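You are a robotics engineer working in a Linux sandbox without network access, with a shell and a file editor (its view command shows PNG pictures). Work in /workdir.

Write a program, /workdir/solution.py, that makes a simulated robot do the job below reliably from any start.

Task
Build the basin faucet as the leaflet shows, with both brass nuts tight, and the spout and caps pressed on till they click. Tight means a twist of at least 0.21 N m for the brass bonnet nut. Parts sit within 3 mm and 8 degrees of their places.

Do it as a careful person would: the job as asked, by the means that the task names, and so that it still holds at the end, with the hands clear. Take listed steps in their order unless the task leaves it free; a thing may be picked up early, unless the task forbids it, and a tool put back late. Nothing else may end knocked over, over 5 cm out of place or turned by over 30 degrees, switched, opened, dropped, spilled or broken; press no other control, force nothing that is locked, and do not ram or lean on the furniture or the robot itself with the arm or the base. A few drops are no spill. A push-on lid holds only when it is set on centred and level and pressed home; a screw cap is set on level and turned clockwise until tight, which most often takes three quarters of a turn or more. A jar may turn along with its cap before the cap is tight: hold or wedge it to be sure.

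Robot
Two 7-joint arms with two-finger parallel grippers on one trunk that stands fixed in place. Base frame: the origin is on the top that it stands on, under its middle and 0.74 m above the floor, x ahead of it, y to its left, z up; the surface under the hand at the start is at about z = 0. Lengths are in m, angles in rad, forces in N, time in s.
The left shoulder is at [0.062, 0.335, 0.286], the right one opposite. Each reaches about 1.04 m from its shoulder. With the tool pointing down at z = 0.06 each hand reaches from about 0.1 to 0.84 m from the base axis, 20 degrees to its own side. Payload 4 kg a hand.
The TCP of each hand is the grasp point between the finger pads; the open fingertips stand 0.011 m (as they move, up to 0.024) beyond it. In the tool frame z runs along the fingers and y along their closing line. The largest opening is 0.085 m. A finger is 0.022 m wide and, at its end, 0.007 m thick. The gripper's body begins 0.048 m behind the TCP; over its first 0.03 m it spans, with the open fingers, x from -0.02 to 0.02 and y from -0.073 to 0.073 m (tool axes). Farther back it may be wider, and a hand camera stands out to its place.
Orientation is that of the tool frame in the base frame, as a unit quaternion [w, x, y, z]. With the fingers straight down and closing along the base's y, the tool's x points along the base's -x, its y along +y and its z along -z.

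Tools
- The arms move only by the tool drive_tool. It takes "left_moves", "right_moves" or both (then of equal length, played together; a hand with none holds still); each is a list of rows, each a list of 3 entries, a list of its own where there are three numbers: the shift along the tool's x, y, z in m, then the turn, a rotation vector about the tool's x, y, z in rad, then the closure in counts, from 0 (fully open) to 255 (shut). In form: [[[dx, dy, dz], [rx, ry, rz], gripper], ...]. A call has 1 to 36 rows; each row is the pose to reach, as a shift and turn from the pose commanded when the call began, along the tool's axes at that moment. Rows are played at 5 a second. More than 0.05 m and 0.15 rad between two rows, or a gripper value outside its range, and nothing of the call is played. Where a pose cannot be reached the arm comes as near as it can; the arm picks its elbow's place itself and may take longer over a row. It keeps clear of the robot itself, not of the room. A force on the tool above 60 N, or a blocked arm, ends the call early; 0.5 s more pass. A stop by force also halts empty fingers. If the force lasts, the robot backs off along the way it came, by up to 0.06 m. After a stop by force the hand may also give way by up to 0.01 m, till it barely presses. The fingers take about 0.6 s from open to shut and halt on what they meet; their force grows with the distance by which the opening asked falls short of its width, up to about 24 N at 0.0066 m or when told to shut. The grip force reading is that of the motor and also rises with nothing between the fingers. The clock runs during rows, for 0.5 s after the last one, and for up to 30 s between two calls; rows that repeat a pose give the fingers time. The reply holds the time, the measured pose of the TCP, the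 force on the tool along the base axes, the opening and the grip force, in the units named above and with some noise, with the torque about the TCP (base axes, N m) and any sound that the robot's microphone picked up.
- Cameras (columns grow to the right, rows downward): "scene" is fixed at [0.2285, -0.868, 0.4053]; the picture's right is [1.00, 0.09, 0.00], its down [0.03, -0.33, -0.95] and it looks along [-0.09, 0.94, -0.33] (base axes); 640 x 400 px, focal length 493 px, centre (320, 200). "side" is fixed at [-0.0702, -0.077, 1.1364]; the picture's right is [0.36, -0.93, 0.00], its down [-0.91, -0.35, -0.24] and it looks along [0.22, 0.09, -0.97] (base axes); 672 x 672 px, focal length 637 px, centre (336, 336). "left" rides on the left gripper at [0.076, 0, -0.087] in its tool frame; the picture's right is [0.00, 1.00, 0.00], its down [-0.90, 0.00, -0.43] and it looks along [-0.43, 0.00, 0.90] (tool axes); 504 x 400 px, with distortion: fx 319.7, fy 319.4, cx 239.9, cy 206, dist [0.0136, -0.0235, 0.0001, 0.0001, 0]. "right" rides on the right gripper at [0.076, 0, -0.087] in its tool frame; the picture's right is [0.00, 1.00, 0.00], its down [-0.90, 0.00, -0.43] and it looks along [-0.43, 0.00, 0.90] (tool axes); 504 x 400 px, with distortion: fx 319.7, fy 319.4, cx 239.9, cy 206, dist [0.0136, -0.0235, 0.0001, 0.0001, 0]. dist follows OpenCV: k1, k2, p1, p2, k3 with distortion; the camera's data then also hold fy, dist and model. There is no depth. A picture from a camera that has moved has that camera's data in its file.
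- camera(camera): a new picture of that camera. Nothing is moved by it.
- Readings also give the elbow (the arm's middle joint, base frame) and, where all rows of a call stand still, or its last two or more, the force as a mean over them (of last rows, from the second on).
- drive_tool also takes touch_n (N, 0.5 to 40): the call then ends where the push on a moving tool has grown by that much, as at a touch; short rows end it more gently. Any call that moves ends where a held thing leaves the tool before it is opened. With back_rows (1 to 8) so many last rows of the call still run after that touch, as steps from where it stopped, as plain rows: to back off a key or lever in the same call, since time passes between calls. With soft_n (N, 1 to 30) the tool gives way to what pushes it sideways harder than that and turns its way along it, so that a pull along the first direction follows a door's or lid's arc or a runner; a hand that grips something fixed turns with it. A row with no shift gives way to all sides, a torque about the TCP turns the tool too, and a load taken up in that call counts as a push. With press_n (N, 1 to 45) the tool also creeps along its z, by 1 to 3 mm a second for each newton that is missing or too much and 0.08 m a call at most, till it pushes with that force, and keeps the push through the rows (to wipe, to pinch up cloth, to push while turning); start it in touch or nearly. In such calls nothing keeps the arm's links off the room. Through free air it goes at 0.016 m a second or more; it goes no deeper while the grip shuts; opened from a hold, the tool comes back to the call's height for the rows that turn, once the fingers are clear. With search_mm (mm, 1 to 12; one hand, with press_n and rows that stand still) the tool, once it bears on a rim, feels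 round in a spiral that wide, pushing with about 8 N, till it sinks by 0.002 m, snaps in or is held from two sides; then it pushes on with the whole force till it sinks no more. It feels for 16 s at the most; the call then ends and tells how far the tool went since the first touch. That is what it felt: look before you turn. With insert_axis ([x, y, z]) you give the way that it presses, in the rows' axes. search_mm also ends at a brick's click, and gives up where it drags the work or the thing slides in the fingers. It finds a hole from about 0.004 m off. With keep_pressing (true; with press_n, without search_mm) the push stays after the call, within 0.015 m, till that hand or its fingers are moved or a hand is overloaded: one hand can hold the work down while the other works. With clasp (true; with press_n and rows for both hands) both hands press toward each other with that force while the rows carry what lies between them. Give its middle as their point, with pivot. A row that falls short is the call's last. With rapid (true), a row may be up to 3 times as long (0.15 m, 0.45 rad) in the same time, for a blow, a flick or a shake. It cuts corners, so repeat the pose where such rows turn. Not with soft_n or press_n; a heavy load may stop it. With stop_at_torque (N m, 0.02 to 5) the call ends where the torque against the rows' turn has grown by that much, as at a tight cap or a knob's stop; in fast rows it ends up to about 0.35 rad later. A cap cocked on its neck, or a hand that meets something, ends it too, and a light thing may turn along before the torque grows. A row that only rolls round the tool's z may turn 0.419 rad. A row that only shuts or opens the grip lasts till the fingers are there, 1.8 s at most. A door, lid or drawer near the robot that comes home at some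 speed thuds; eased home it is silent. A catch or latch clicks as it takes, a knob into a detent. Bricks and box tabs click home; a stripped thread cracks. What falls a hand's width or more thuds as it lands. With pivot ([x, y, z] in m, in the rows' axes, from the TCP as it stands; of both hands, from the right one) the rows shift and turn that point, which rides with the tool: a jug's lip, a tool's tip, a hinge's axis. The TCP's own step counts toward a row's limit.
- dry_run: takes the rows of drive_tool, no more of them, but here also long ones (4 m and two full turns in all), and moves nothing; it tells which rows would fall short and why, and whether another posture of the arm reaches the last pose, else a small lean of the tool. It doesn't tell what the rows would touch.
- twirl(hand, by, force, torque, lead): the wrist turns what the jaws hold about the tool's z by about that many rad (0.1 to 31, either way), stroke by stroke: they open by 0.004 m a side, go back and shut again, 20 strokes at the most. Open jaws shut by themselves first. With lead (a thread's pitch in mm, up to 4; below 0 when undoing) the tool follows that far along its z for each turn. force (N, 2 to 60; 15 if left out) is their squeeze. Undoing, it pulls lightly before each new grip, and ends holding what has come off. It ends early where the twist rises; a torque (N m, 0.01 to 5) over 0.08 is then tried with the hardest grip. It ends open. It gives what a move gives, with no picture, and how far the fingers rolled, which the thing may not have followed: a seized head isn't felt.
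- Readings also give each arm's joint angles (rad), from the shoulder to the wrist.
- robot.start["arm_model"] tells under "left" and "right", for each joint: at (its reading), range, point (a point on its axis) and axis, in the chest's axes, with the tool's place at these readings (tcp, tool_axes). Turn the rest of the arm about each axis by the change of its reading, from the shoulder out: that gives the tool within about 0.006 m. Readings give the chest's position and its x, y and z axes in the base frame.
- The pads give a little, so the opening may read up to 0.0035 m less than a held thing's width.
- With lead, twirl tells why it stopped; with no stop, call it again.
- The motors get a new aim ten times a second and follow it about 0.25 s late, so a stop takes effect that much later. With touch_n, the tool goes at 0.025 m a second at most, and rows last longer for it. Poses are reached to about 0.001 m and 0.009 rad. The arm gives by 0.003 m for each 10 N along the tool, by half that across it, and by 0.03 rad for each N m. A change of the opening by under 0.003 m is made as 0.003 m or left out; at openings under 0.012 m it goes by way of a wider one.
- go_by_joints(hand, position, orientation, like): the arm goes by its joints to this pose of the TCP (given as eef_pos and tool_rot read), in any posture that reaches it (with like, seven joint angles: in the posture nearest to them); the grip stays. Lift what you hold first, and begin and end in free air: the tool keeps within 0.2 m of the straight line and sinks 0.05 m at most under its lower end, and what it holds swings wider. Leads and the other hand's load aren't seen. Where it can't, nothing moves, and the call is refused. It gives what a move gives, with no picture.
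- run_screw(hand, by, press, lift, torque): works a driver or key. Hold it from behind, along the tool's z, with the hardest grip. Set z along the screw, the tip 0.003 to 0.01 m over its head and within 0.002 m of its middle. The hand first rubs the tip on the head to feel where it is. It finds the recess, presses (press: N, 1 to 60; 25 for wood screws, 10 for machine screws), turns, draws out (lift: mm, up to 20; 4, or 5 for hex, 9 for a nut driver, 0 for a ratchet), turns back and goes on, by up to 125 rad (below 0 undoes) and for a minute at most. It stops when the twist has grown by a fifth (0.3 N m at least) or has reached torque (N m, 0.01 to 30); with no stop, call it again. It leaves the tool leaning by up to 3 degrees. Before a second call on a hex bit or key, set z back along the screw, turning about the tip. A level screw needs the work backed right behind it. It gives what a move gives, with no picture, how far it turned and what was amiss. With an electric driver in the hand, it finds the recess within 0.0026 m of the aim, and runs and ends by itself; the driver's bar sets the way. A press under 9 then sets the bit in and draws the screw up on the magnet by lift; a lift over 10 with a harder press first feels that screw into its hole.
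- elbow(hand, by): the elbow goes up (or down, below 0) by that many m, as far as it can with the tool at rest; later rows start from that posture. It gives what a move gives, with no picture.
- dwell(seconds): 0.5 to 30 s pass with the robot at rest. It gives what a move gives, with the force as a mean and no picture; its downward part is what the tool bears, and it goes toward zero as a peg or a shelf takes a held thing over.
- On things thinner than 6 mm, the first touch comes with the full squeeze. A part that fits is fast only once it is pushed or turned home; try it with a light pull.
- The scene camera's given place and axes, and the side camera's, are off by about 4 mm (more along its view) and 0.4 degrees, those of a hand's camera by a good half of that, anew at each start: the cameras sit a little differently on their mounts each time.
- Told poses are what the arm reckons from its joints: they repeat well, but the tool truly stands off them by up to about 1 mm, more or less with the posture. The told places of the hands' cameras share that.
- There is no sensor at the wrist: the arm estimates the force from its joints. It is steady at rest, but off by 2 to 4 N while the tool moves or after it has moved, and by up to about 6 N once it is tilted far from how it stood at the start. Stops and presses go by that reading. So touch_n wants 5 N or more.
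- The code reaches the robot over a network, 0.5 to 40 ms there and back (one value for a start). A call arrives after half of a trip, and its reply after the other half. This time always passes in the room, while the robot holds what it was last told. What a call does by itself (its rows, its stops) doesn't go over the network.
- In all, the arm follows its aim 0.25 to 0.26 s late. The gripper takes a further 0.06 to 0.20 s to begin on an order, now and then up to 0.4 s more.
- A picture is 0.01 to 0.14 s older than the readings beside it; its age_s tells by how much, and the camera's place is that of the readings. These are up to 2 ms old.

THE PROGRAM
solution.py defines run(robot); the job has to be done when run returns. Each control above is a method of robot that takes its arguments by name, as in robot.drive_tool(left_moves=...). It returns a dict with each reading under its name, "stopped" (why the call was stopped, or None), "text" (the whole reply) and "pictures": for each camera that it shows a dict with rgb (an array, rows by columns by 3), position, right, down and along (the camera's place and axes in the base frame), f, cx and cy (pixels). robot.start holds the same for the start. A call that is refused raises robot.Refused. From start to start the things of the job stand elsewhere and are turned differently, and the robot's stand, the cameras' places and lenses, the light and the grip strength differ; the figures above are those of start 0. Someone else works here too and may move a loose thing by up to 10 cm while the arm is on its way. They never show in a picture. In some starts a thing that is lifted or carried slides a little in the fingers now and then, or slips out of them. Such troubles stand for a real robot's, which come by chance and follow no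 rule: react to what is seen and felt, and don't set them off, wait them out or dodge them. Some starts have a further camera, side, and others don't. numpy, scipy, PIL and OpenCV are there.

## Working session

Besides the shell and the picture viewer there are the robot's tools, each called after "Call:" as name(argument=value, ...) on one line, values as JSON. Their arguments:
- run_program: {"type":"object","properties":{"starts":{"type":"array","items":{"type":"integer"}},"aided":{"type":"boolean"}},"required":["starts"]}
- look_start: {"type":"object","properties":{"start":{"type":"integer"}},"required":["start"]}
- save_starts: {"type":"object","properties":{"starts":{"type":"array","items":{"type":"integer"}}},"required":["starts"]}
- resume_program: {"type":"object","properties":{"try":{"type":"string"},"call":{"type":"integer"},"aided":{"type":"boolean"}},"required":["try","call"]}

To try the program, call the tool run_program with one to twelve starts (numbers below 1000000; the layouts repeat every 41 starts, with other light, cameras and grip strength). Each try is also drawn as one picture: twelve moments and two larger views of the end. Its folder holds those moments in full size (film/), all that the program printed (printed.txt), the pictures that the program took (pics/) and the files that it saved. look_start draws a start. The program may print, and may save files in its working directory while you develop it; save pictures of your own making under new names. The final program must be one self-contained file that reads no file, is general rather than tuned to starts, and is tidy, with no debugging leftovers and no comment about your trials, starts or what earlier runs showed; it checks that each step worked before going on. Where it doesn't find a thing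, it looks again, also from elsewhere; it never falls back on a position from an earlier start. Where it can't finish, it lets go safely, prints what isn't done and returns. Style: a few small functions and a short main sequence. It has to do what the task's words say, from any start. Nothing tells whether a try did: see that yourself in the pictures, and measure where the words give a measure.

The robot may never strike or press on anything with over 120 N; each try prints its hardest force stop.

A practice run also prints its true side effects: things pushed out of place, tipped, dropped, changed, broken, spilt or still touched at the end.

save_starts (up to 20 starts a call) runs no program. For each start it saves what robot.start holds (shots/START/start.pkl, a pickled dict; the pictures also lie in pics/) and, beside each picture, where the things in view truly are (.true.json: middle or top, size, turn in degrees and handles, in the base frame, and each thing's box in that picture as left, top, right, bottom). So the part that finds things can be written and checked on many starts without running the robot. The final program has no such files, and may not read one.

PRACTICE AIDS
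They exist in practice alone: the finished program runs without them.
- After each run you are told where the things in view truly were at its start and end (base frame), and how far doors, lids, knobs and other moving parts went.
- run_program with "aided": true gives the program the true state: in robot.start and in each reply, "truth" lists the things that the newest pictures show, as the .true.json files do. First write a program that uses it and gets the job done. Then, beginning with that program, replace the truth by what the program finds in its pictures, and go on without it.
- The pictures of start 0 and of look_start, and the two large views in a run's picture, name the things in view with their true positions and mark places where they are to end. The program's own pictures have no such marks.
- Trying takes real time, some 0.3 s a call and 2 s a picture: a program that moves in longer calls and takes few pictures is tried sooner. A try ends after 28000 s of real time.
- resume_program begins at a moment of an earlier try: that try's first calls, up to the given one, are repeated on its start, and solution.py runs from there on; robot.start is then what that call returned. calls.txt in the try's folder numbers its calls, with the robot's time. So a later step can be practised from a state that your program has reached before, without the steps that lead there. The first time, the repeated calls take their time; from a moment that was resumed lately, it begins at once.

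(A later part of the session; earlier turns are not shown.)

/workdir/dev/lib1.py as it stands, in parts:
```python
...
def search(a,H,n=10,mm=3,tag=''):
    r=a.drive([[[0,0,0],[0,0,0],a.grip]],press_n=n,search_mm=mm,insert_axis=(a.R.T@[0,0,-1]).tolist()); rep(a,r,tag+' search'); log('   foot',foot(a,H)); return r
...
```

```bash
cd /workdir; cat src/f_planning.py src/g_bench.py
```

```text
# ---------------------------------------------------------------- planning moves

STAND_OFF = pose(-0.09 * Z)  # from a grip to where the hand's camera looks at it
OPEN_AIR = np.array([0.4, 0, 0.33])
LIFT = 0.04  # of a part off the table
OVER_TABLE = 1.2 * MM  # where the fingertips stay
HAND_POINTS = next(skin_of(HAND, 10 * MM))
LINK_RING = 0.045 * np.vstack([np.eye(3), -np.eye(3)])


@functools.cache
def finger_points(opening):
    points, normals, _ = skin_of(fingers(opening), 3 * MM)
    return points[normals[:, 2] > -0.5]


def wide_points(arm):
    """Points on an arm's fingers and on what they hold, in the tool frame."""
    load = [next(skin_of(arm.load.solids, 6 * MM))] if arm.load else []
    return np.vstack([finger_points(round(arm.opening, 3))[::5], *load])


def relief(shapes):
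    """The heights of some shapes over the cells of the room."""
    heights = np.zeros(ROOM.size, np.float32)
    for hull in sorted((hull_of([solid]) for shape in shapes for solid in shape), key=lambda hull: hull[:, 2].max()):
        cv2.fillConvexPoly(heights, cv2.convexHull(np.column_stack(ROOM.cells(hull)[::-1])), hull[:, 2].max())
    return heights


class Clearance:
    """What the arms have to keep clear of."""

    def __init__(self, bench, without=None):
        self.near = np.maximum(bench.other_things, relief(bench.shapes(without)))
        self.far = ROOM.widened(self.near, 12 * MM)
        self.columns, self.failed = [solid for arm in bench.arms for solid in arm.column], bench.failed

    @staticmethod
    def under(heights, points, margin):
        return np.count_nonzero(points[:, 2] < heights[ROOM.cells(points)] + margin)

    def allows(self, arm, angles, more=np.empty((0, 3)), closely=False):
        """Whether the hand, the arm and more points of the tool frame stay well clear in a posture, or just clear."""
        tool, joints = arm.chain(angles)
        links = (np.linspace(joints[3], joints[5], 9)[:, None] + LINK_RING).reshape(-1, 3)
        points = carry(tool, np.vstack([HAND_POINTS, more]))
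        if closely:
            return not self.under(self.near, np.vstack([points, links]), 0)
        return not self.under(self.far, np.vstack([points, links]), 8 * MM) and not inside(self.columns, points).any()

    def allows_way(self, arm, start, end, more):
        """Whether the way between two postures is free; an arm that is close to something may leave it closely."""
        way = np.linspace(start, end, int(abs(end - start).max() / 0.04) + 3)[1:-1]
        leaving = 0 if self.allows(arm, arm.angles) else 4
        return all(self.allows(arm, way[k], more, k < leaving) for k in np.argsort(np.arange(len(way)) % 5))

    def cost(self, arm, tool, hold, lift=LIFT):
        """How awkward a pose of the open hand is; infinite where it or the ways out of it aren't free."""
        points = carry(tool, finger_points(hold.wide_open))
        if self.under(self.near, points, -MM) > hold.grazing:
            return np.inf
        postures = [arm.posture(T) for T in (tool, tool @ STAND_OFF, shifted(tool, lift * Z))]
        if any(angles is None or not self.allows(arm, angles) for angles in postures):
            return np.inf
        strain = max(max(0.35 - arm.leeway(q), 0.7 - abs(q[3]), 0.25 - abs(q[5]), 0) for q in postures)
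        crowding = self.under(self.far, points, 0.8 * MM) / 400
        failures = sum(alike(tool, T, 0.02, 0.5) for T in self.failed)
        journey = abs(postures[0] - arm.angles).sum()
        return 1.5 * angle_between(tool[:3, 2], -Z) + strain + crowding + failures / 2 + journey / 100

    def fitting(self, arm, kind, T, slant, lift=0.1):
        """The free grips at a slant for fitting a part that is at T, after their costs."""
        level = [grip for grip in fitting_grips(kind, slant) if abs((T @ grip)[2, 1]) < 0.14 and (T @ grip)[2, 2] < 0]
        return [(self.cost(arm, T @ grip, kind.holds[0], lift), grip) for grip in level]

    def picks(self, arms, part):
        """The free ways to lift a part (arm, hold and grip) after their costs, the cheapest first."""
        def free(holds):
            return cheapest(((self.cost(arm, part.pose @ grip, hold) + rank / 2, arm, hold, grip)
                             for (rank, hold), lean in itertools.product(enumerate(holds), slants(48))
                             for grip in grips_of(part.kind, hold, part.pose, lean, floor) for arm in arms), 1000)

        floor = max(hull_of(part.solids)[:, 2].min(), 0) + OVER_TABLE
        return free(part.kind.holds) or free(part.kind.awkward_holds())


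def grips_of(kind, hold, T, lean, floor):
    """Poses of the tool, in the frame of a part at T, that pinch it with level pads and lean by so many degrees.

    Where the pads would reach below the floor, the pinched point moves toward their lower corner.
    """
    pinch, lean, width = hold.pinch(kind, T), np.radians(lean), hold.width * MM
    room = (pinch[2, 3] - floor) / MM + min(hold.aside * np.sin(lean), 0)
    share = min(room / (11 * abs(np.sin(lean)) + hold.depth * np.cos(lean)), 1)
    tips = np.array([11 * (1 - share) * np.sign(lean) + hold.aside, 0, share * hold.depth]) * MM
    coming, hull = np.vstack([finger_points(hold.wide_open), HAND_POINTS]), hull_of(kind.shape)
    for spin in np.radians(hold.spins):
        across = (pinch @ pose(turn=spin * Z))[:3, 1]
        if abs(across[2]) < 0.14 and share > 0 and abs(tips[0]) < 10 * MM:
            down = unit(across[2] * across - Z)
            grip = (inverse(T) @ pose_of_axes(pinch[:3, 3], np.cross(across, down), across, down)
                    @ pose(turn=lean * Y) @ pose(tips - fingertip(width) * Z))
            if not (inside(kind.shape, carry(grip, coming), 1.5 * MM).any()
                    or inside(fingers(width), carry(inverse(grip), hull), -1.2 * MM).any()
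                    or inside(kind.shape, carry(grip, finger_points(width)), -2 * MM).any()):
                yield grip


@functools.cache
def fitting_grips(kind, slant):
    hold = kind.holds[0]
    return list(grips_of(kind, hold, np.eye(4), slant, (hold.height - hold.depth) * MM))


def slants(most):
    return sorted(range(-most, most + 1, 8), key=abs)


def cheapest(options, count=1):
    """The cheapest of some options that begin with their costs, leaving out the impossible."""
    return sorted((option for option in options if option[0] < np.inf), key=lambda option: option[0])[:count]


@dataclass
class Way:
    """How a part is taken, and where that takes it."""
    arm: Arm
    hold: Hold
    grip: np.ndarray
    goal: np.ndarray
    final: bool = True
    taker: "Way" = None  # how the other hand takes it over there


def direct_way(bench, part, goal):
    """The best way to take a part to the goal in one grip, or None."""
    clearance, kind, least, best = Clearance(bench, part), part.kind, np.inf, None
    for slant, arm in itertools.product(slants(kind.slant), bench.arms):
        if 1.5 * abs(np.radians(slant)) < least:
            for cost, grip in cheapest(clearance.fitting(arm, kind, part.pose, slant, LIFT)):
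                for more, end in cheapest(clearance.fitting(arm, kind, goal, slant)):
                    if cost + more < least:
                        least, best = cost + more, Way(arm, kind.holds[0], grip, goal @ end @ inverse(grip))
    return best


def way_by_table(bench, part, goal, tilt=0, stops=1):
    """A way to set a part down at that tilt, at a free place from which it gets to the goal; or None."""
    if stops and tilt in part.kind.tilts:
        clearance = Clearance(bench, part)
        places = free_places(bench, clearance)
        ways = (Way(arm, hold, grip, T, False)
                for _, arm, hold, grip in clearance.picks(bench.arms, part)
                for _, T in cheapest(landings(clearance, arm, part.kind, hold, grip, places, tilt, 11), 60)[::5])
        for way in itertools.islice(ways, 16):
            if choose_way(bench, Part(part.kind, settled(part.kind, way.goal)), goal, stops - 1):
                return way


def free_places(bench, clearance):
    """Places on the bare table between the arms, the roomiest first."""
    room = cv2.distanceTransform(np.uint8(clearance.near + bench.under_spout() == 0), cv2.DIST_L2, 5) * ROOM.cell
    places = np.array(list(itertools.product(np.arange(0.2, 0.62, 0.02), np.arange(-0.3, 0.31, 0.02), [0])))
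    worth = np.minimum(room[ROOM.cells(places)], 0.07) - 0.1 * np.linalg.norm(places - 0.38 * X, axis=1)
    kept = []
    for place in places[np.argsort(-worth)[:120]]:
        if all(np.linalg.norm(place - other) > 0.07 for other in kept):
            kept.append(place)
    return kept[:6]


def landings(clearance, arm, kind, hold, grip, places, tilt, tolerance):
    """Poses, after their costs, in which a held part can be let go on the table within some degrees of a tilt."""
    for lean in np.radians(slants(56)):
        T = grounded(kind, pose(turn=(np.pi + lean) * Y) @ inverse(grip))
        drop = max(OVER_TABLE - carry(T @ grip, finger_points(hold.width * MM))[:, 2].min(), 0)
        middle = middle_of(placed(kind.shape, T))
        T = shifted(T, drop * Z - middle * (1, 1, 0))
        askew = np.degrees(np.arcsin(min(np.hypot(*T[2, :3:2]), 1))) if kind is SPOUT else abs(tilt_of(T) - tilt)
        if askew < tolerance and drop < 6 * MM:
            points = hull_of(placed(kind.shape, T))
            for (rank, place), yaw in itertools.product(enumerate(places), np.radians(ROUND[::2])):
                there = pose(place, yaw * Z)
                if not clearance.far[ROOM.cells(carry(there, points))].any():
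                    cost = clearance.cost(arm, there @ T @ grip, hold)
                    yield cost + askew / 20 + (2 * drop + middle[2]) / (10 * MM) + rank / 20, there @ T


def room_for_both(hold, pick, way):
    """Whether two hands have room on one part: as the taker comes, as both hold it, and as the giver leaves."""
    stages = ((hold.width * MM, way.hold.wide_open, 2 * MM), (hold.width * MM, way.hold.width * MM, -MM),
              (hold.wide_open, way.hold.width * MM, 2 * MM))
    return not any(inside(placed(HAND + fingers(giving), pick),
                          carry(way.grip, np.vstack([finger_points(taking), HAND_POINTS])), gap).any()
                   for giving, taking, gap in stages)


def way_by_both_hands(bench, part, goal):
    """A way to lift a part with one hand and to pass it to the other, which can take it to the goal; or None."""
    clearance, kind = Clearance(bench, part), part.kind
    puts = [(cost, Way(taker, kind.holds[0], grip, goal))
            for taker, slant in itertools.product(bench.arms, slants(kind.slant))
            for cost, grip in cheapest(clearance.fitting(taker, kind, goal, slant))]
    options = [(cost + more, giver, hold, pick, way) for cost, giver, hold, pick in clearance.picks(bench.arms, part)
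               for more, way in puts if way.arm is not giver]
    roomy = (option for option in cheapest(options, 2000) if room_for_both(*option[2:]))
    for _, giver, hold, pick, way in itertools.islice(roomy, 12):
        for _, place in cheapest(meeting_places(clearance, Way(giver, hold, pick, part.pose), way)):
            return Way(giver, hold, pick, place, False, way)


def meeting_places(clearance, giver, taker):
    """Poses in the air, after their costs, where the hands of two ways can hold a part, each from its own side."""
    across = unit((taker.grip - giver.grip)[:3, 2]) * giver.arm.mirror[1]
    up = -unit((taker.grip + giver.grip)[:3, :3] @ (Z - 1e-3 * X))
    part = inverse(pose_of_axes(0 * Z, np.cross(across, up), across, up))
    for x, z, pitch, yaw in itertools.product((0.36, 0.46), (0.25, 0.33), (0, -0.4, -0.8), (0, -0.4, 0.4)):
        place = pose((x, 0, z), yaw * Z) @ pose(turn=pitch * Y) @ part
        yield sum(clearance.cost(way.arm, place @ way.grip, way.hold, 0.1) for way in (giver, taker)) + abs(yaw), place


def way_aside(bench, part, goal, stops=2):
    """A way to set a part down at a free place, at any tilt at which it can rest; or None."""
    return next(filter(None, (way_by_table(bench, part, goal, tilt, stops) for tilt in part.kind.tilts)), None)


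def choose_way(bench, part, goal, stops=2):
    """The simplest way for a part toward the goal, with so many stops on the table at most; or None."""
    return (direct_way(bench, part, goal) or way_by_table(bench, part, goal, 0, stops)
            or way_by_both_hands(bench, part, goal) or way_aside(bench, part, goal, 2 * (stops == 2)))


def travel(bench, arm, tool, detour=True):
    """Takes a hand to a pose by the lowest free way, with the other one out of it if that is empty."""
    for other in bench.arms:
        if other is not arm and tool is not arm.rest and not other.load:
            if not alike(other.tool, other.rest, 0.02, 0.1):
                travel(bench, other, other.rest)
    if alike(arm.aim, tool, 5 * MM, 0.05):
        return arm.reach(tool)
    clearance, points, heights = Clearance(bench), wide_points(arm), np.arange(0, 0.3, 0.03)
    for back, lift, rise in sorted(itertools.product((0, 0.065), heights, heights), key=sum):
        first, last = shifted(arm.aim, lift * Z) @ pose(-back * Z), shifted(tool, rise * Z)
        start, end = arm.posture_near(first) if back or lift else arm.angles, arm.posture(last)
        if start is None or end is None or not clearance.allows(arm, end):
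            continue
        if clearance.allows_way(arm, start, end, points):
            arm.reach(first)
            arm.swing(last, end)
            return arm.reach(tool)
    if not detour:
        bench.failed.append(tool @ inverse(STAND_OFF))
        raise Trouble(f"the {arm.side} arm has no free way")
    travel(bench, arm, shifted(tool, OPEN_AIR - tool[:3, 3]), False)
    travel(bench, arm, tool, False)


def look_twice(bench, arm):
    """Views with the wrist turned aside, where it is free to turn, and then from where the hand is."""
    clearance, points, here = Clearance(bench), wide_points(arm), arm.aim
    for turn in np.radians([90, -90, 55, -55]):
        sweep = arm.angles + np.outer(np.linspace(0.1, 1, 8) * turn, np.eye(7)[6] * arm.signs)
        if arm.leeway(sweep) > 0.04 and all(clearance.allows(arm, angles, points) for angles in sweep):
            arm.reach(here @ pose(turn=turn * Z))
            aside = arm.look()
            arm.reach(here)
            return [aside, arm.look()]
    return [arm.look()]


# ---------------------------------------------------------------- what is known of the table

SURVEY = [((0.38, 0.27), (0.16, 0.48), 85), ((0.45, 0.27), (0.45, 0.52), 85), ((0.57, 0.22), (0.70, 0.28), 85),
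          ((0.57, 0.05), (0.78, 0.03), 85), ((0.53, 0.17), (0.42, 0.20), 45), ((0.38, 0.10), (0.22, 0.10), 85),
          ((0.36, 0.19), (0.20, 0.22), 20)]  # eye, target and opening (mm), for the left arm


class Bench:
    """The arms, the body, the loose and the fitted parts, and the heights of all other things."""

    def __init__(self, robot):
        self.arms = [Arm(robot, side) for side in ("left", "right")]
        self.body, self.loose, self.fitted = None, [], []
        self.failed = []  # poses of a hand that led to trouble
        self.grasped = []  # the kind, for each grasp at a loose part
        self.other_things, self.surveys = np.zeros(ROOM.size, np.float32), 0

    def assembly(self):
        return placed(BODY, self.body) + [solid for part in self.fitted for solid in part.solids]

    def fixed(self):
        body = [] if self.body is None else [placed(BODY, self.body)]
        return [POLE, *(arm.foot for arm in self.arms), *body, *(part.solids for part in self.fitted)]

    def shapes(self, without=None):
        return self.fixed() + [part.solids for part in self.loose if part is not without]

    def disturbed(self):
        """The kinds of which a part was handled and isn't fitted."""
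        fitted = [part.kind for part in self.fitted]
        return [kind for kind in self.grasped if self.grasped.count(kind) > fitted.count(kind)]

    def under_spout(self):
        """The cells from which a part can't be lifted once the spout is on."""
        return ROOM.widened(relief([] if self.body is None else [placed(SPOUT.shape, self.body)]), 0.045) > 0

    def loose_parts(self, kind):
        """The loose parts of a kind, the best seen first."""
        return sorted((part for part in self.loose if part.kind is kind), key=lambda part: -part.mark)

    def look_from(self, stations):
        """Pictures from those stations (arm, pose and opening) that can be reached."""
        for arm, tool, opening in stations:
            with contextlib.suppress(Trouble, arm.robot.Refused):
                travel(self, arm, tool)
                arm.set_fingers(opening)
                yield arm.look()

    def over_the_table(self):
        """Stations that show the whole table, each time from a little elsewhere."""
        aside = np.array([(0, 0, 0.52), (0.04, -0.03, 0.46), (-0.02, -0.02, 0.49)][self.surveys % 3])
        self.surveys += 1
        return [(arm, arm.aimed(((*eye, 0) + aside) * arm.mirror, (*target, 0) * arm.mirror, -Y), opening * MM)
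                for arm, (eye, target, opening) in itertools.product(self.arms, SURVEY)]

    @staticmethod
    def around(arm, place, slant=0.0):
        """Stations that show a place closely from four sides."""
        return [(arm, pose(place, spin * Z) @ pose(turn=(np.pi + slant) * Y) @ pose(-0.13 * Z), FULL_OPENING)
                for spin in np.radians([-135, -45, 45, 135])]

    def locate_body(self, views):
        """Finds the body, and the true places of the cameras on the hands; gives the closer views taken for it."""
        for arm in self.arms:
            calibrate_on_fingers(arm, [view for view in views if view.arm is arm])
        self.body = calibrate(self.arms, views, find_body(views))
        self.other_things = carve(views, self.shapes(), -self.body[:3, 0])
        closer = [view for arm in self.arms[::-1] for view in self.look_from(self.around(arm, self.body[:3, 3] + 0.05 * Z))]
        for _ in range(2):
            self.body = calibrate(self.arms, views + closer, self.body)
        return closer

    def survey(self):
        """Finds the body, if need be, and all that is still loose."""
        views = list(self.look_from(self.over_the_table()))
        if len({view.arm for view in views}) < 2:
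            raise Trouble("the hands don't get over the table")
        if self.body is None:
            views += self.locate_body(views)
        table = ROOM.places(np.nonzero(cv2.erode(ROOM.share(views, "table", 0), np.ones((15, 15))) > 0.5))
        plan = Plan(table.min(axis=0) - 0.09, table.max(axis=0) + 0.09, 3 * MM)
        self.loose = self.identify(views, plan)
        self.other_things = carve(views, self.shapes(), -self.body[:3, 0])

    def identify(self, views, plan):
        """The parts that are still wanted and their holders: as they were laid out, or else lying any way."""
        wanted = [kind for kind, _ in STEPS[len(self.fitted):] if kind is not ROD]
        found = find_parts(views, plan, [RACK, STAND, *wanted], self.fixed(), self.disturbed())
        rods = [standing_rod(views, part.pose @ IN_RACK) for part in found if part.kind is RACK]
        for part in found:
            if part.kind in wanted:
                wanted.remove(part.kind)
        if ROD in self.disturbed() or all(rod.mark < FAINT for rod in rods):
            wanted.append(ROD)
        found += find_parts(views, plan, wanted, self.fixed() + [part.solids for part in found], wanted)
        return found + rods

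    def search_plate(self, kind):
        """Looks whether a part has fallen on the body's plate; if so, its weakest sighting on the table was false."""
        for arm in self.arms:
            views = list(self.look_from(self.around(arm, self.body[:3, 3] + 0.05 * Z)))
            if len(views) > 2:
                for part in filter(None, [find_on_plate(views, kind, self.body, self.assembly())]):
                    wanted = [kind for kind, _ in STEPS[len(self.fitted):]].count(kind)
                    false = self.loose_parts(kind)[wanted - 1:]
                    self.loose = [part, *(other for other in self.loose if other not in false)]
                return

    def review(self, part, views):
        """Measures a loose part in close views, and seeks it there if it was moved or may lie otherwise."""
        if part.kind is ROD and tilt_of(part.pose) < 45:
            rack, = self.loose_parts(RACK)
            self.review(rack, views)
            seen = standing_rod(views, rack.pose @ IN_RACK, True)
        elif hull_of(part.solids)[:, 2].min() > 0.02:
            seen = sighted(views, part.kind, part.pose, True, screens=self.assembly())
        else:
            seen = sighted(views, part.kind, part.pose, True)
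            if seen.mark < max(FAINT, part.mark / 2) or part.kind in self.disturbed():
                plan = Plan(part.pose[:3, 3] - 0.2, part.pose[:3, 3] + 0.2, 2 * MM)
                for found in find_parts(views, plan, [part.kind], self.shapes(part), [part.kind]):
                    seen = found if found.mark > 1.1 * seen.mark else seen
        if seen.mark < np.clip(part.mark / 2, FAINT, 0.3):
            raise Trouble(f"the {part.kind.name} is no longer where it was")
        part.pose = seen.pose
```

```bash
cd /workdir; cat src/h_job.py; awk 'length>120{print FILENAME": "FNR": "length}' src/*.py
```

```text
# ---------------------------------------------------------------- handling parts

def take(bench, part, goal, choose=choose_way):
    """Looks at a loose part and lifts it; gives the way on which it goes on."""
    for _ in range(4):
        way = choose(bench, part, goal)
        if way is None:
            raise Trouble(f"the {part.kind.name} can't be reached")
        arm, planned = way.arm, part.pose @ way.grip
        travel(bench, arm, planned @ STAND_OFF)
        arm.set_fingers(way.hold.wide_open)
        bench.review(part, look_twice(bench, arm))
        tool = part.pose @ way.grip
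        if alike(tool, planned, 8 * MM, 0.2) and Clearance(bench, part).cost(arm, tool, way.hold) < np.inf:
            bench.grasped.append(part.kind)
            grasp(arm, part, way.hold, way.grip)
            bench.loose.remove(part)
            arm.move(shifted(arm.aim, LIFT * Z), step=0.01)
            return way
    raise Trouble(f"the {part.kind.name} doesn't stay put")


def grasp(arm, part, hold, grip):
    """Slides the open fingers over a part, shuts them on it and measures how it sits in them."""
    arm.hold = hold
    arm.reach(part.pose @ grip @ pose(-0.035 * Z))
    arm.reach(part.pose @ grip, step=0.005, touch_n=8)
    arm.set_fingers((hold.width - hold.squeeze) * MM)
    arm.load, arm.up, arm.clicked = Part(part.kind, inverse(arm.tool) @ part.pose), arm.tool[2, :3] * (1, 0, 1), False
    arm.load.pose[:3, 3] -= hold.pinch(part.kind, arm.load.pose)[:3, 3] * Y  # the pads centre it
    feel_load(arm, 1 * MM)


def let_go(arm):
    """Opens the fingers and backs away along them."""
    arm.load = None
    arm.set_fingers(max(arm.opening, arm.hold.wide_open - 2 * MM))
    arm.move(arm.aim @ pose(-0.03 * Z), step=0.01)
    arm.move(arm.aim @ pose(-0.06 * Z))
    arm.hold = None


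def swung(view, T, pinch):
    """The pose of the held spout, whose weight may have swung it from T about the pinched point."""
    swings = [nudged(T, np.array([0, 0, 0, *turn * view.tool[:3, 1]]), pinch) for turn in np.radians(range(-90, 91, 5))]
    return max([T, *swings], key=lambda there: rating([view], SPOUT.shape, there, held=True).sum() + 0.18 * (there is T))


def feel_load(arm, slide=2.5 * MM, view=None):
    """Makes sure that the part is in the fingers, and measures it anew if it has slid or tipped in them."""
    view, kind, T = view or arm.look(), arm.load.kind, arm.tool @ arm.load.pose
    if arm.opening / MM > arm.hold.width + 2.5:
        arm.lose_load()
    if kind is not SEAT:  # rubber is squashed out of shape
        axis, pinch = arm.hold.pinch(kind, T)[:3, 2:].T
        was_up, arm.up = arm.up, view.tool[2, :3] * (1, 0, 1)
        slack = play((0.1, 0.1, 0), (0.3, 0.5 if kind is ROD else 3, 0), view.tool)
        slack[[0, 2], :3] += slide * np.array([was_up - arm.up, arm.up]) @ view.tool[:3, :3].T  # it slides downward
        slack[5, 3:] = np.radians(4 if kind is SPOUT else 0.5) * axis
        found = swung(view, T, pinch) if kind is SPOUT else T
        found = match([view], kind.shape, found, slack, 4, pinch, held=True)[0]
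        found = refine([view], kind.shape, found, slack / 2, about=pinch, held=True)
        before, after = (rating([view], kind.shape, there, held=True) for there in (T, found))
        if (after - before).sum() > 0.07:
            arm.load.pose = inverse(view.tool) @ found
            if not alike(T, found, 1, 0.35):
                raise Trouble(f"the {kind.name} has swung round in the fingers")
    return view


def set_down(bench, arm, goal):
    """Puts the held part on the table."""
    part = Part(arm.load.kind, settled(arm.load.kind, goal), 0.4)
    travel(bench, arm, shifted(goal, 0.025 * Z) @ inverse(arm.load.pose))
    feel_load(arm)
    arm.move(shifted(goal, 0.01 * Z) @ inverse(arm.load.pose), step=0.005, touch_n=8)
    arm.move(shifted(goal, -0.5 * MM * Z) @ inverse(arm.load.pose), step=0.002, touch_n=5)
    let_go(arm)
    bench.loose.append(part)
    return part


def hand_over(bench, giver, place, way):
    """Passes the held part to the other hand, at a place in the air."""
    travel(bench, giver, place @ inverse(giver.load.pose))
    near = feel_load(giver)
    part = Part(giver.load.kind, giver.tool @ giver.load.pose)
    travel(bench, way.arm, part.pose @ way.grip @ STAND_OFF)
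    way.arm.set_fingers(way.hold.wide_open)
    views, screens = [near, way.arm.look()], placed(HAND + fingers(giver.opening), giver.tool)
    slack, pinch = play((1.5,) * 3, (2,) * 3), giver.hold.pinch(part.kind, part.pose)[:3, 3]
    part.pose = match(views, part.kind.shape, part.pose, slack, 3, pinch, screens=screens)[0]
    part.pose = refine(views, part.kind.shape, part.pose, slack / 2, about=pinch, screens=screens)
    grasp(way.arm, part, way.hold, way.grip)
    let_go(giver)
    travel(bench, giver, giver.rest)


def set_aside(bench, part):
    way = take(bench, part, bench.body @ pose(0.1 * Z), way_aside)
    set_down(bench, way.arm, way.goal)


def make_room_at(bench, part):
    """Moves the nearest part aside that crowds this one."""
    others = [other for other in bench.loose if other is not part and other.kind not in (RACK, STAND, ROD)]
    gaps = [(cdist(hull_of(part.solids), hull_of(other.solids)).min(), other) for other in others]
    for gap, other in cheapest(gaps):
        if gap < 0.06:
            set_aside(bench, other)
    return part


def make_room_for_spout(bench):
    """Moves the parts aside that the spout would stand over."""
    for part in list(bench.loose):
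        if part.kind in (HANDLE, *CAPS) and bench.under_spout()[ROOM.cells(hull_of(part.solids))].any():
            set_aside(bench, part)


def fetch(bench, kind, goal):
    """Gets a part into a hand that can take it to the goal; gives that way."""
    parts = bench.loose_parts(kind)
    if not parts:
        raise Trouble(f"no {kind.name} is seen")
    part = next((part for part in parts if choose_way(bench, part, goal)), None) or make_room_at(bench, parts[0])
    for _ in range(5):
        way = take(bench, part, goal)
        if way.final:
            return way
        if way.taker:
            hand_over(bench, way.arm, way.goal, way.taker)
            return way.taker
        part = set_down(bench, way.arm, way.goal)
    raise Trouble(f"the {kind.name} can't be taken to its place")


def put_away(bench, arm):
    """Puts the held part on a free place, as nearly at rest as it can be."""
    draw_out(arm)
    feel_load(arm)
    clearance, kind, grip = Clearance(bench), arm.load.kind, inverse(arm.load.pose)
    places = free_places(bench, clearance)
    for _, goal in cheapest(landings(clearance, arm, kind, arm.hold, grip, places, kind.tilts[0], 180)):
        set_down(bench, arm, goal)


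def free_hands(bench):
    """Leaves both hands empty and clear of the things."""
    for arm in sorted(bench.arms, key=lambda arm: arm.load is not None):
        bench.failed.append(arm.tool)
        for step in (lambda: arm.load and put_away(bench, arm), lambda: arm.hold and let_go(arm)):
            with contextlib.suppress(Trouble, arm.robot.Refused):
                step()


# ---------------------------------------------------------------- building

def as_seen(bench, views, goal, *in_the_way):
    """Where a pose on the body lies by close views of the body, and of a valve that is still open there."""
    screens = [solid for part in (*in_the_way, *bench.fitted) for solid in part.solids]
    body = refine(views, BODY, bench.body, play((1.5, 1.5, 0.7), (0.1, 0.1, 0.3)), (4, 3, 2, 1.5, 1.5), screens=screens)
    if len(bench.fitted) < 4 and len(views) > 1:
        body = refine(views, [VALVES[len(bench.fitted) % 2]], body, play((0.5, 0.5, 0.5)), screens=screens)
    return body @ inverse(bench.body) @ goal


def line_up(bench, arm, goal):
    """Brings the held part near its goal and looks at both; gives the goal as seen."""
    kind = arm.load.kind
    rise = (kind.entry - kind.release) * MM
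    travel(bench, arm, shifted(goal, (rise + 0.045) * Z) @ inverse(arm.load.pose))
    views = look_twice(bench, arm)
    feel_load(arm, view=views[-1])
    seen = as_seen(bench, views, goal, Part(kind, arm.tool @ arm.load.pose))
    arm.reach(shifted(seen, (rise + 7 * MM) * Z) @ inverse(arm.load.pose), step=0.01)
    feel_load(arm)
    return seen


def lower(arm, goal):
    """Lowers the held part as far as it goes without force; tells whether that is down to the goal."""
    kind, way = arm.load.kind, (goal - arm.aim @ arm.load.pose)[2, 3] * Z
    arm.move(shifted(arm.aim, way), step=(1 if kind is SEAT else 3) * MM, touch_n=6)
    return (arm.tool @ arm.load.pose - goal)[2, 3] < kind.short * MM


def slip_in(arm, goal):
    """Lowers the held part from right over the goal, and feels for the way in; tells whether it went down."""
    kind = arm.load.kind
    pecks = {SEAT: 5, ROD: 20}.get(kind, 1)  # these would tip in the fingers if they were rubbed on the rim
    for peck in range(pecks):
        there = shifted(goal, carry(pose(turn=2.4 * peck * Z), 0.8 * MM * np.sqrt(peck + (peck > 0)) * X))
        arm.move(shifted(there, (kind.entry - kind.release + 1.5) * MM * Z) @ inverse(arm.load.pose), step=0.003)
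        arm.centre_load(there)
        if lower(arm, goal):
            return True
    if pecks == 1:
        arm.stay(1, search_mm=3, **arm.pushing(9))
        return lower(arm, goal)


def draw_out(arm):
    """Lifts the held part clear of where it goes in."""
    rise = (arm.load.kind.entry + 9) * MM - (arm.aim @ arm.load.pose)[2, 3]
    arm.move(shifted(arm.aim, max(rise, 0) * Z), step=0.005)


def in_notches(arm, goal):
    """Whether the held cartridge is all the way down; the loosened fingertips feel for its shoulder."""
    load, arm.load, over = arm.load, None, arm.aim
    arm.set_fingers(12.4 * MM)
    shoulder = carry(goal, load.kind.shape[2].corners[-1, 1] * Z)[2]
    arm.move(shifted(over, (shoulder - carry(over, fingertip(arm.opening) * Z)[2]) * Z), step=2 * MM, touch_n=6)
    gap = carry(arm.tool, fingertip(arm.opening) * Z)[2] - shoulder
    arm.move(over, step=3 * MM)
    arm.set_fingers((arm.hold.width - arm.hold.squeeze) * MM)
    arm.load = load
    return gap < 2.2 * MM


def set_on(bench, arm, goal):
    """Sets the held part on the body; gives the pose in which it went on."""
    kind = arm.load.kind
    for _ in range(4):
        seen = line_up(bench, arm, goal)
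        if slip_in(arm, seen) and (kind not in CARTRIDGES or in_notches(arm, seen)):
            return goal
        draw_out(arm)
        if kind in CARTRIDGES:  # its lugs may lie across the notches
            goal = min((goal @ pose(turn=turn * Z) for turn in (-np.pi / 2, np.pi / 2)),
                       key=lambda T: Clearance(bench).cost(arm, T @ inverse(arm.load.pose), arm.hold, 0.1))
    raise Trouble(f"the {kind.name} doesn't go on")


def go_over(bench, part):
    """Takes an open hand over a part on the body, as straight above as it needs; gives the arm and its grip."""
    clearance, ways = Clearance(bench), itertools.product(bench.arms, slants(part.kind.slant * (part.kind is not NUT)))
    for _, arm, grip in cheapest((cost, arm, grip) for arm, slant in ways
                                 for cost, grip in clearance.fitting(arm, part.kind, part.pose, slant)):
        travel(bench, arm, part.pose @ grip @ STAND_OFF)
        arm.set_fingers(part.kind.holds[0].wide_open)
        return arm, grip
    raise Trouble(f"the {part.kind.name} can't be reached on the body")


def regrip(bench, part):
    """Takes a part that is on the body, and sets it straight."""
    arm, grip = go_over(bench, part)
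    views = look_twice(bench, arm)
    home = seen = as_seen(bench, views, part.pose, part)
    if part.kind is SPOUT:  # it may have turned
        seen = match(views, SPOUT.shape, home, play((0.3, 0.3, 0.5), (0, 0, 6)), 4)[0]
    grasp(arm, Part(part.kind, seen), part.kind.holds[0], grip)
    arm.move(home @ grip, rows=4)
    return arm


def screw_tight(arm):
    """Screws the held nut down till the twist has risen well over what is asked."""
    arm.load, start = None, arm.aim
    for _ in range(4):
        arm.call(arm.robot.twirl, start, hand=arm.side, by=30, torque=0.3, force=20, lead=1.5)
        if "torque" in arm.stopped:
            return arm.call(arm.robot.twirl, start, hand=arm.side, by=1, torque=0.4, force=20, lead=1.5)
    raise Trouble("the nut doesn't get tight")


def click_home(arm):
    for force in (10, 15, 20, 25):
        if not arm.clicked:
            arm.stay(6, **arm.pushing(force))
    if not arm.clicked:
        raise Trouble(f"the {arm.load.kind.name} didn't click")


def stand_up(bench, rod):
    """Pinches the rod's knob against its lean and lets it come to rest, till it is felt and seen to be upright."""
    arm, _ = go_over(bench, Part(KNOB, rod.pose))
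    for pinches in range(9):
        views = look_twice(bench, arm)
        home = as_seen(bench, views, rod.pose, rod)
        aside = knob_aside(views, home)
        if pinches and np.linalg.norm(aside) < (3.5 if pinches < 4 else 5.5) * MM:
            break
        knob = Part(KNOB, pose(home[:3, 3] - aside / 5, (bearing(aside) + np.pi / 2) * Z))
        arm, grip = go_over(bench, knob)
        grasp(arm, knob, KNOB.holds[0], grip)
        arm.load = None
        arm.set_fingers(16.5 * MM)
        arm.stay(6)
        let_go(arm)
    rod.fast = True


def fasten(arm, part):
    """Screws the held part tight or presses it home, and lets it go."""
    try:
        (screw_tight if part.kind is NUT else click_home)(arm)
        part.pose[2, 3], part.fast = part.kind.home * MM, True
    finally:
        let_go(arm)


def shows(bench, view, part):
    """Whether a view shows a part in its place."""
    if part.kind is SEAT:  # it darkens the inside of its valve, which is else brassy
        mouth, plate = (np.vstack([ring_points(r * MM, z * MM, MM)[0] for r in radii])
                        for radii, z in (((2, 4, 6, 8), 26.5), ((24,), 0)))
        tint = tints(view.rgb) - view.arm.table_tint
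        red, blue, light = tint[view.cells(carry(part.pose, mouth))].T
        dark = light < np.median(tint[view.cells(carry(part.pose, plate))][:, 2]) - 0.6
        return (dark & (red - blue < 0.16)).mean() > 0.32
    marks = match([view], part.kind.shape, part.pose, play((0.7, 0.7, 0.5), (0, 0, 1)), 2, screens=bench.assembly())[1]
    return marks[0] * marks[1] > (0.3 if part.kind in (NUT, COLLAR) else 0.15)  # these hide edges like their own


def check(bench, arm, part):
    """Makes sure that a part sits in its place, by a look from where the hand is or else from around."""
    views = itertools.chain([arm.look()], bench.look_from(bench.around(arm, part.pose[:3, 3] + 0.01 * Z)))
    if not any(shows(bench, view, part) for view in views):
        raise Trouble(f"the {part.kind.name} isn't in its place")


def fit(bench, kind, spot):
    """Brings a part to its place on the body."""
    if kind is SPOUT:
        make_room_for_spout(bench)
    way = fetch(bench, kind, bench.body @ pose(np.array([*spot, kind.release]) * MM))
    arm, part = way.arm, Part(kind, way.goal, fast=kind not in (NUT, SPOUT, *CAPS, ROD))
    try:
        part.pose = set_on(bench, arm, way.goal)
    except Slipped:
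        if apart(arm.tool, way.goal) > 0.04:  # else it may have fallen into its place
            raise
    if arm.load and (kind in CAPS or kind is NUT and tilt_of(arm.tool) > 177):
        bench.fitted.append(part)
        return fasten(arm, part)
    unsure = kind in CARTRIDGES and not arm.load  # its lugs may lie across the notches, so it is taken again
    let_go(arm)
    part.pose[2, 3] = (kind.home + 2 * unsure if part.fast else kind.release) * MM
    if kind is not ROD:  # the fingers feel for that
        check(bench, arm, part)
    (bench.loose if unsure else bench.fitted).append(part)


def go_on(bench):
    """Makes the last part fast if it isn't yet, or else fits the next one."""
    if all(part.fast for part in bench.fitted):
        return fit(bench, *STEPS[len(bench.fitted)])
    part = bench.fitted[-1]
    if part.kind is not ROD:
        return fasten(regrip(bench, part), part)
    try:
        stand_up(bench, part)
    except Slipped:
        bench.fitted.remove(part)
        raise


def steps_left(bench):
    return [kind.name for kind, _ in STEPS[sum(part.fast for part in bench.fitted):]]


def run(robot):
    bench, troubles = Bench(robot), []
    while steps_left(bench) and troubles.count(steps_left(bench)) < 6:
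        try:
            bench.survey()
            if troubles.count(steps_left(bench)) in (2, 4) and bench.disturbed():
                bench.search_plate(bench.disturbed()[-1])
            while steps_left(bench):
                go_on(bench)
        except (Trouble, robot.Refused) as trouble:
            print("trouble:", trouble)
            troubles.append(steps_left(bench))
            free_hands(bench)
    for arm in bench.arms:
        with contextlib.suppress(Trouble, robot.Refused):
            travel(bench, arm, arm.rest)
    if steps_left(bench):
        print("not done:", ", ".join(steps_left(bench)))
src/d_vision.py: 202: 121
src/e_finding.py: 43: 128
src/e_finding.py: 59: 122
src/e_finding.py: 118: 122
src/e_finding.py: 125: 125
src/e_finding.py: 139: 121
src/e_finding.py: 144: 122
src/e_finding.py: 156: 121
src/e_finding.py: 172: 121
src/g_bench.py: 70: 124
src/h_job.py: 48: 121
```

```bash
cd /workdir; cat dev/logwrap.py | head -120; for s in 138 131; do echo == $s; cat runs/029_start$s/printed.txt | tail; grep -n -i "aside\|knob" runs/029_start$s/log.txt | tail -14 | cut -c1-200; done
```

```text
# ================================================================ DEV ONLY: logging
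import pickle as _pk, time as _tm, traceback as _tb
np.set_printoptions(precision=2, suppress=True, linewidth=250)
_LOG = open('log.txt', 'w'); _ST = dict(depth=0, clock=0, call=0, truth=None, stack=[], bench=None); _VIEWS = []; _CALLS = []
_NAMES = {'rubber seat': 'seat', 'red valve cartridge': 'red cartridge', 'blue valve cartridge': 'blue cartridge', 'brass bonnet nut': 'nut', 'chrome valve cover': 'cover', 'nylon bushing': 'bushing', 'chrome spout collar': 'collar', 'chrome spout': 'spout', 'cross handle': 'handle', 'red index cap': 'red cap', 'blue index cap': 'blue cap', 'drain lift rod': 'rod'}
def _log(*a):
    _LOG.write('%4d %6.1f ' % (_ST['call'], _ST['clock']) + ' ' * _ST['depth'] + ' '.join(map(str, a)) + '\n'); _LOG.flush()
def _err(part, T=None):
    T = part.pose if T is None else T
    pts = next(skin_of(placed(part.kind.shape, T), .002)); c = (pts.min(0) + pts.max(0)) / 2
    if part.kind.name != 'spout': c = carry(T, np.array([0, 0, (next(skin_of(part.kind.shape, .002))[:, 2].max()) / 2]))
    else: c = carry(T, np.array([.049, 0, .042]))
    ts = [t for t in _ST['truth'] or [] if _NAMES.get(t['name']) == part.kind.name]
    if not ts: return 'notruth'
    t = min(ts, key=lambda t: np.linalg.norm(t['centre'] - c))
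    return 'true-est %s yaw %s/%.0f tilt %s/%.0f' % ((t['centre'] - c) * 1e3, t['yaw'], np.degrees(bearing(T[:3, 0])), t['tilt'], np.degrees(angle_between(T[:3, 2], Z)))
class _Robot:
    def __init__(s, r): s.r = r; s.start = r.start; s.Refused = r.Refused
    def __getattr__(s, name):
        def call(**k):
            _ST['call'] += 1
            try: r = getattr(s.r, name)(**k)
            except s.Refused as e:
                _log('REFUSED', name, str(e)[:300], np.array(k.get('position', 0)) * 1e3); _CALLS.append((name, k, str(e))); _ST['call'] -= 1; raise
            _CALLS.append((name, k, {a: ({c: {x: y for x, y in p.items() if x != 'rgb'} for c, p in b.items()} if a == 'pictures' else b) for a, b in r.items()}))
            _ST['clock'] = r.get('clock', _ST['clock'])
            if name == 'camera': _ST['truth'] = r.get('truth'); _ST['pic'] = r['pictures'][k['camera']]; return r
            side = k.get('hand') or ('left' if 'left_moves' in k else 'right' if 'right_moves' in k else None)
            if side:
                heard = [l for l in r['text'].split('\n') if 'heard' in l or 'short' in l]
                rows = k.get(side + '_moves'); opt = {a: b for a, b in k.items() if a not in ('hand', 'position', 'orientation', 'like', 'insert_axis', side + '_moves')}
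                miss = 'miss %.1f dq %.2f' % (np.linalg.norm(np.subtract(r[side + '_eef_pos'], k['position'])) * 1e3, np.abs(np.subtract(r[side + '_joint angles'], k['like'])).max()) if 'like' in k else ''
                _log('.', name[:5], side[0], len(rows) if rows else '', np.array(rows[-1][0]) * 1e3 if rows else '', opt or '', '->', np.array(r[side + '_eef_pos']) * 1e3, 'F', np.array(r[side + '_force']).round(1), 'o %.1f' % (r[side + '_opening'] * 1e3), miss,
                     *(['STOP:', r['stopped']] if r['stopped'] else []), *heard, *([r.get('fingers rolled'), r.get('strokes'), np.array(r[side + '_torque']) * 100] if name == 'twirl' or 'stop_at_torque' in k else []))
            return r
        return call
def _wrap(name, before=None, after=None, owner=None):
    f = getattr(owner, name) if owner else globals()[name]
    def g(*a, **k):
        if before: _log(name, before(*a, **k))
        _ST['depth'] += 1; _ST['stack'].append(name); t = _tm.process_time()
        try: r = f(*a, **k)
        except Trouble as e: _log('TROUBLE in', name, e); raise
        finally: _ST['depth'] -= 1; _ST['stack'].pop()
        try:
            if after: _log(name + '=', after(r, *a, **k), 'cpu %.1f' % (_tm.process_time() - t))
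        except Exception as e: _log('LOGFAIL', name, repr(e))
        return r
    setattr(owner, name, g) if owner else globals().__setitem__(name, g)
def _p(p): return None if p is None else (p.kind.name, 0, p.pose.copy(), p.mark)
_look = Arm.look
def _look2(arm):
    v = _look(arm); b = _ST['bench']; pic = dict(_ST['pic']); rgb = pic.pop('rgb')
    _VIEWS.append(dict(call=_ST['call'], stack=list(_ST['stack']), pic=pic, tool=v.tool, opening=v.opening, side=arm.side, mount=arm.mount, tint=arm.table_tint, truth=_ST['truth'], load=_p(arm.load), hold=arm.hold and (arm.hold.width, arm.hold.height), step=len(b.fitted)))
    v.index = len(_VIEWS) - 1
    return v
Arm.look = _look2
_init = Bench.__init__
def _init2(s, robot): _init(s, robot); _ST['bench'] = s; _ST['told'] = {a.side: a.mount for a in s.arms}
Bench.__init__ = _init2
def _note(view, **k): _VIEWS[view.index].update(k); return 'v%d' % view.index
def _way(w): return None if w is None else '%s slant %.0f goal %s' % (w.arm.side, np.degrees(angle_between(w.grip[:3, 2], -Z)), w.goal[:3, 3] * 1e3) + (' THEN ' + _way(w.taker) if w.taker else '' if w.final else ' TABLE tilt %.0f' % tilt_of(w.goal))
def _surveyed(r, b):
    _ST.setdefault('surveys', []).append(dict(body=b.body, loose=[_p(p) for p in b.loose], other=b.other_things.astype(np.float16), mounts={a.side: a.mount for a in b.arms}))
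    keep = _ST['truth']; _ST['truth'] = [t for v in _VIEWS[-22:] for t in v['truth'] or []]
    s = 'body %s yaw %.1f ' % (b.body[:3, 3] * 1e3, np.degrees(bearing(b.body[:3, 0]))) + ''.join('\n      %s %s %.2f %s' % (p.kind.name, p.pose[:3, 3] * 1e3, p.mark, _err(p)) for p in b.loose); _ST['truth'] = keep
    return s
_wrap('survey', lambda b: '', _surveyed, Bench)
_wrap('review', None, lambda r, b, p, vs: ' '.join(_note(v, part=_p(p)) for v in vs) + ' %s %s' % (p.pose[:3, 3] * 1e3, _err(p)), Bench)
_sighted = sighted
def sighted(*a, **k):
    r = _sighted(*a, **k)
    if _ST['stack'][-1:] == ['review']: _log('sighted', r.kind.name, r.pose[:3, 3] * 1e3, 'tilt %.0f mark %.2f' % (tilt_of(r.pose), r.mark))
    return r
_wrap('fit', lambda b, k, s: '=========== %d %s %s' % (len(b.fitted), k.name, s))
_choose = choose_way
def choose_way(b, p, g, *a):
    t = _tm.process_time(); r = _choose(b, p, g, *a)
    if not a: _log('choose_way=', p.kind.name, p.pose[:3, 3] * 1e3, 'tilt %.0f' % tilt_of(p.pose), _way(r), 'cpu %.1f' % (_tm.process_time() - t))
    return r
take.__defaults__ = (choose_way,)
_wrap('shows', None, lambda r, b, v, p: _note(v, part=_p(p)) + ' %s %s' % (r, _err(p)))
_wrap('knob_aside', None, lambda r, *a: '%s true %s' % (r * 1e3, [(t['centre'], t['tilt']) for t in _ST['truth'] or [] if 'lift rod' in t['name']]))
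_wrap('in_notches', None, lambda r, *a: r)
_wrap('find_on_plate', None, lambda r, *a: r and '%s %.2f %s' % (r.pose[:3, 3] * 1e3, r.mark, _err(r)))
_wrap('standing_rod', None, lambda r, *a: '%s %.2f %s' % (r.pose[:3, 3] * 1e3, r.mark, _err(r)))
_wrap('feel_load', None, lambda v, arm, *a: _note(v, felt=_p(arm.load)) + ' %s %s %s' % (arm.load.pose[:3, 3] * 1e3, np.degrees(arm.load.pose[:2, 2]), _err(arm.load, v.tool @ arm.load.pose)))
_wrap('as_seen', None, lambda r, b, vs, g, *a: ' '.join(_note(v, body=r @ inverse(g) @ b.body, goal=r) for v in vs) + ' %s %.2f' % ((r - g)[:3, 3] * 1e3, np.degrees(turn_of(inverse(g) @ r)[2])))
for _n in ('take', 'grasp', 'let_go', 'line_up', 'set_on', 'set_down', 'hand_over', 'click_home', 'regrip', 'screw_tight', 'check', 'stand_up', 'free_hands', 'make_room_for_spout', 'set_aside', 'make_room_at', 'put_away', 'slip_in', 'go_over', 'in_notches'):
    if _n in globals(): _wrap(_n, lambda *a, **k: '')
_run = run
def run(robot):
    try: _run(_Robot(robot))
    except Exception: _log(_tb.format_exc()); print(_tb.format_exc()[-600:])
    finally:
        b = _ST['bench']; _log('END')
        _pk.dump(dict(calls=_CALLS, views=_VIEWS, surveys=_ST.get('surveys'), start={k: v for k, v in robot.start.items() if k != 'pictures'}, told=_ST['told'], fitted=[_p(p) for p in b.fitted]), open('views.pkl', 'wb'))
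== 138
trouble: the fingers don't hold the seat
977: 923 1615.7  knob_aside= [3.6 4.2 0. ] true [([0.346, -0.238, 0.087], 3)] cpu 0.0
997: 943 1643.5  knob_aside= [4.8 3.6 0. ] true [([0.346, -0.238, 0.087], 3)] cpu 0.0
1019: 965 1670.7  knob_aside= [-3.   1.8  0. ] true [([0.342, -0.24, 0.087], 2)] cpu 0.0
== 131
606: 562 1101.8   set_aside 
978: 890 1637.7  knob_aside= [ 4.8 -5.4  0. ] true [([0.347, 0.158, 0.086], 4)] cpu 0.0
998: 910 1663.7  knob_aside= [5.4 1.2 0. ] true [([0.347, 0.161, 0.087], 4)] cpu 0.0
1020: 932 1693.5  knob_aside= [-2.4 -3.   0. ] true [([0.343, 0.159, 0.087], 2)] cpu 0.0
1042: 954 1727.7  knob_aside= [1.8 3.6 0. ] true [([0.345, 0.162, 0.087], 2)] cpu 0.0
1064: 976 1754.9  knob_aside= [ 3.6 -3.6  0. ] true [([0.346, 0.158, 0.087], 3)] cpu 0.0
```

```bash
cd /workdir; for s in 127 131 132 136 138 139 192 201 202 203 204 205; do echo "== $s: $(grep -h trouble runs/029_start$s/printed.txt | tr '\n' ';')"; done
```

```text
== 127: trouble: the fingers don't hold the seat;
== 131: 
== 132: trouble: the fingers don't hold the blue cartridge;trouble: the fingers don't hold the collar;
== 136: trouble: the fingers don't hold the seat;trouble: the seat can't be reached;trouble: the fingers don't hold the cover;trouble: the fingers don't hold the cover;
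== 138: trouble: the fingers don't hold the seat;
== 139: 
== 192: trouble: the fingers don't hold the bushing;trouble: the fingers don't hold the rod;
== 201: 
== 202: 
== 203: 
== 204: 
== 205: trouble: the fingers don't hold the nut;
```

```bash
cd /workdir; for d in runs/028_start* runs/029_start*; do echo "$(basename $d): $(grep 'knob_aside=' $d/log.txt | python -c "
import sys,re,numpy as np
out=[]
for l in sys.stdin:
    m=re.search(r'knob_aside= \[(.*?)\] true (.*) cpu',l)
    a=np.array(m.group(1).split(),float)
    t=eval(m.group(2))
    out.append('%.1f(%s)'%(np.hypot(*a[:2]), t[0][1] if t else '-'))
print(' '.join(out))")"; done
```

```text
028_start189: 5.7(4) 0.8(0)
028_start190: 6.7(4) 7.2(4) 2.5(1)
028_start191: 8.0(4) 2.4(1)
028_start192: 
028_start193: 6.0(4) 2.2(1)
028_start194: 5.4(4) 6.3(4) 3.0(1)
028_start195: 4.9(3) 1.2(0)
028_start196: 7.2(4) 2.5(1)
028_start197: 6.5(4) 3.0(1)
028_start198: 0.6(0) 6.1(3) 6.7(4) 0.8(0)
028_start199: 6.0(4) 4.6(3) 0.6(0)
028_start200: 4.2(2) 3.6(2) 7.3(4) 0.8(0)
029_start127: 0.8(0) 7.0(4) 4.8(3) 0.0(0)
029_start131: 7.2(4) 5.5(4) 3.8(2) 4.0(2) 5.1(3)
029_start132: 6.5(4) 3.0(2)
029_start136: 4.6(3) 2.7(1)
029_start138: 5.5(3) 6.0(3) 3.5(2)
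029_start139: 6.8(4) 1.9(1)
029_start192: 6.8(4) 3.6(2) 2.7(2)
029_start201: 4.8(3) 5.4(3) 4.9(3) 0.0(0)
029_start202: 5.4(3) 8.1(4) 7.6(4) 2.5(1)
029_start203: 7.4(4) 5.4(3) 2.2(2)
029_start204: 5.4(3) 3.0(2)
029_start205: 0.8(0) 7.0(4) 6.8(4) 2.4(1)
```

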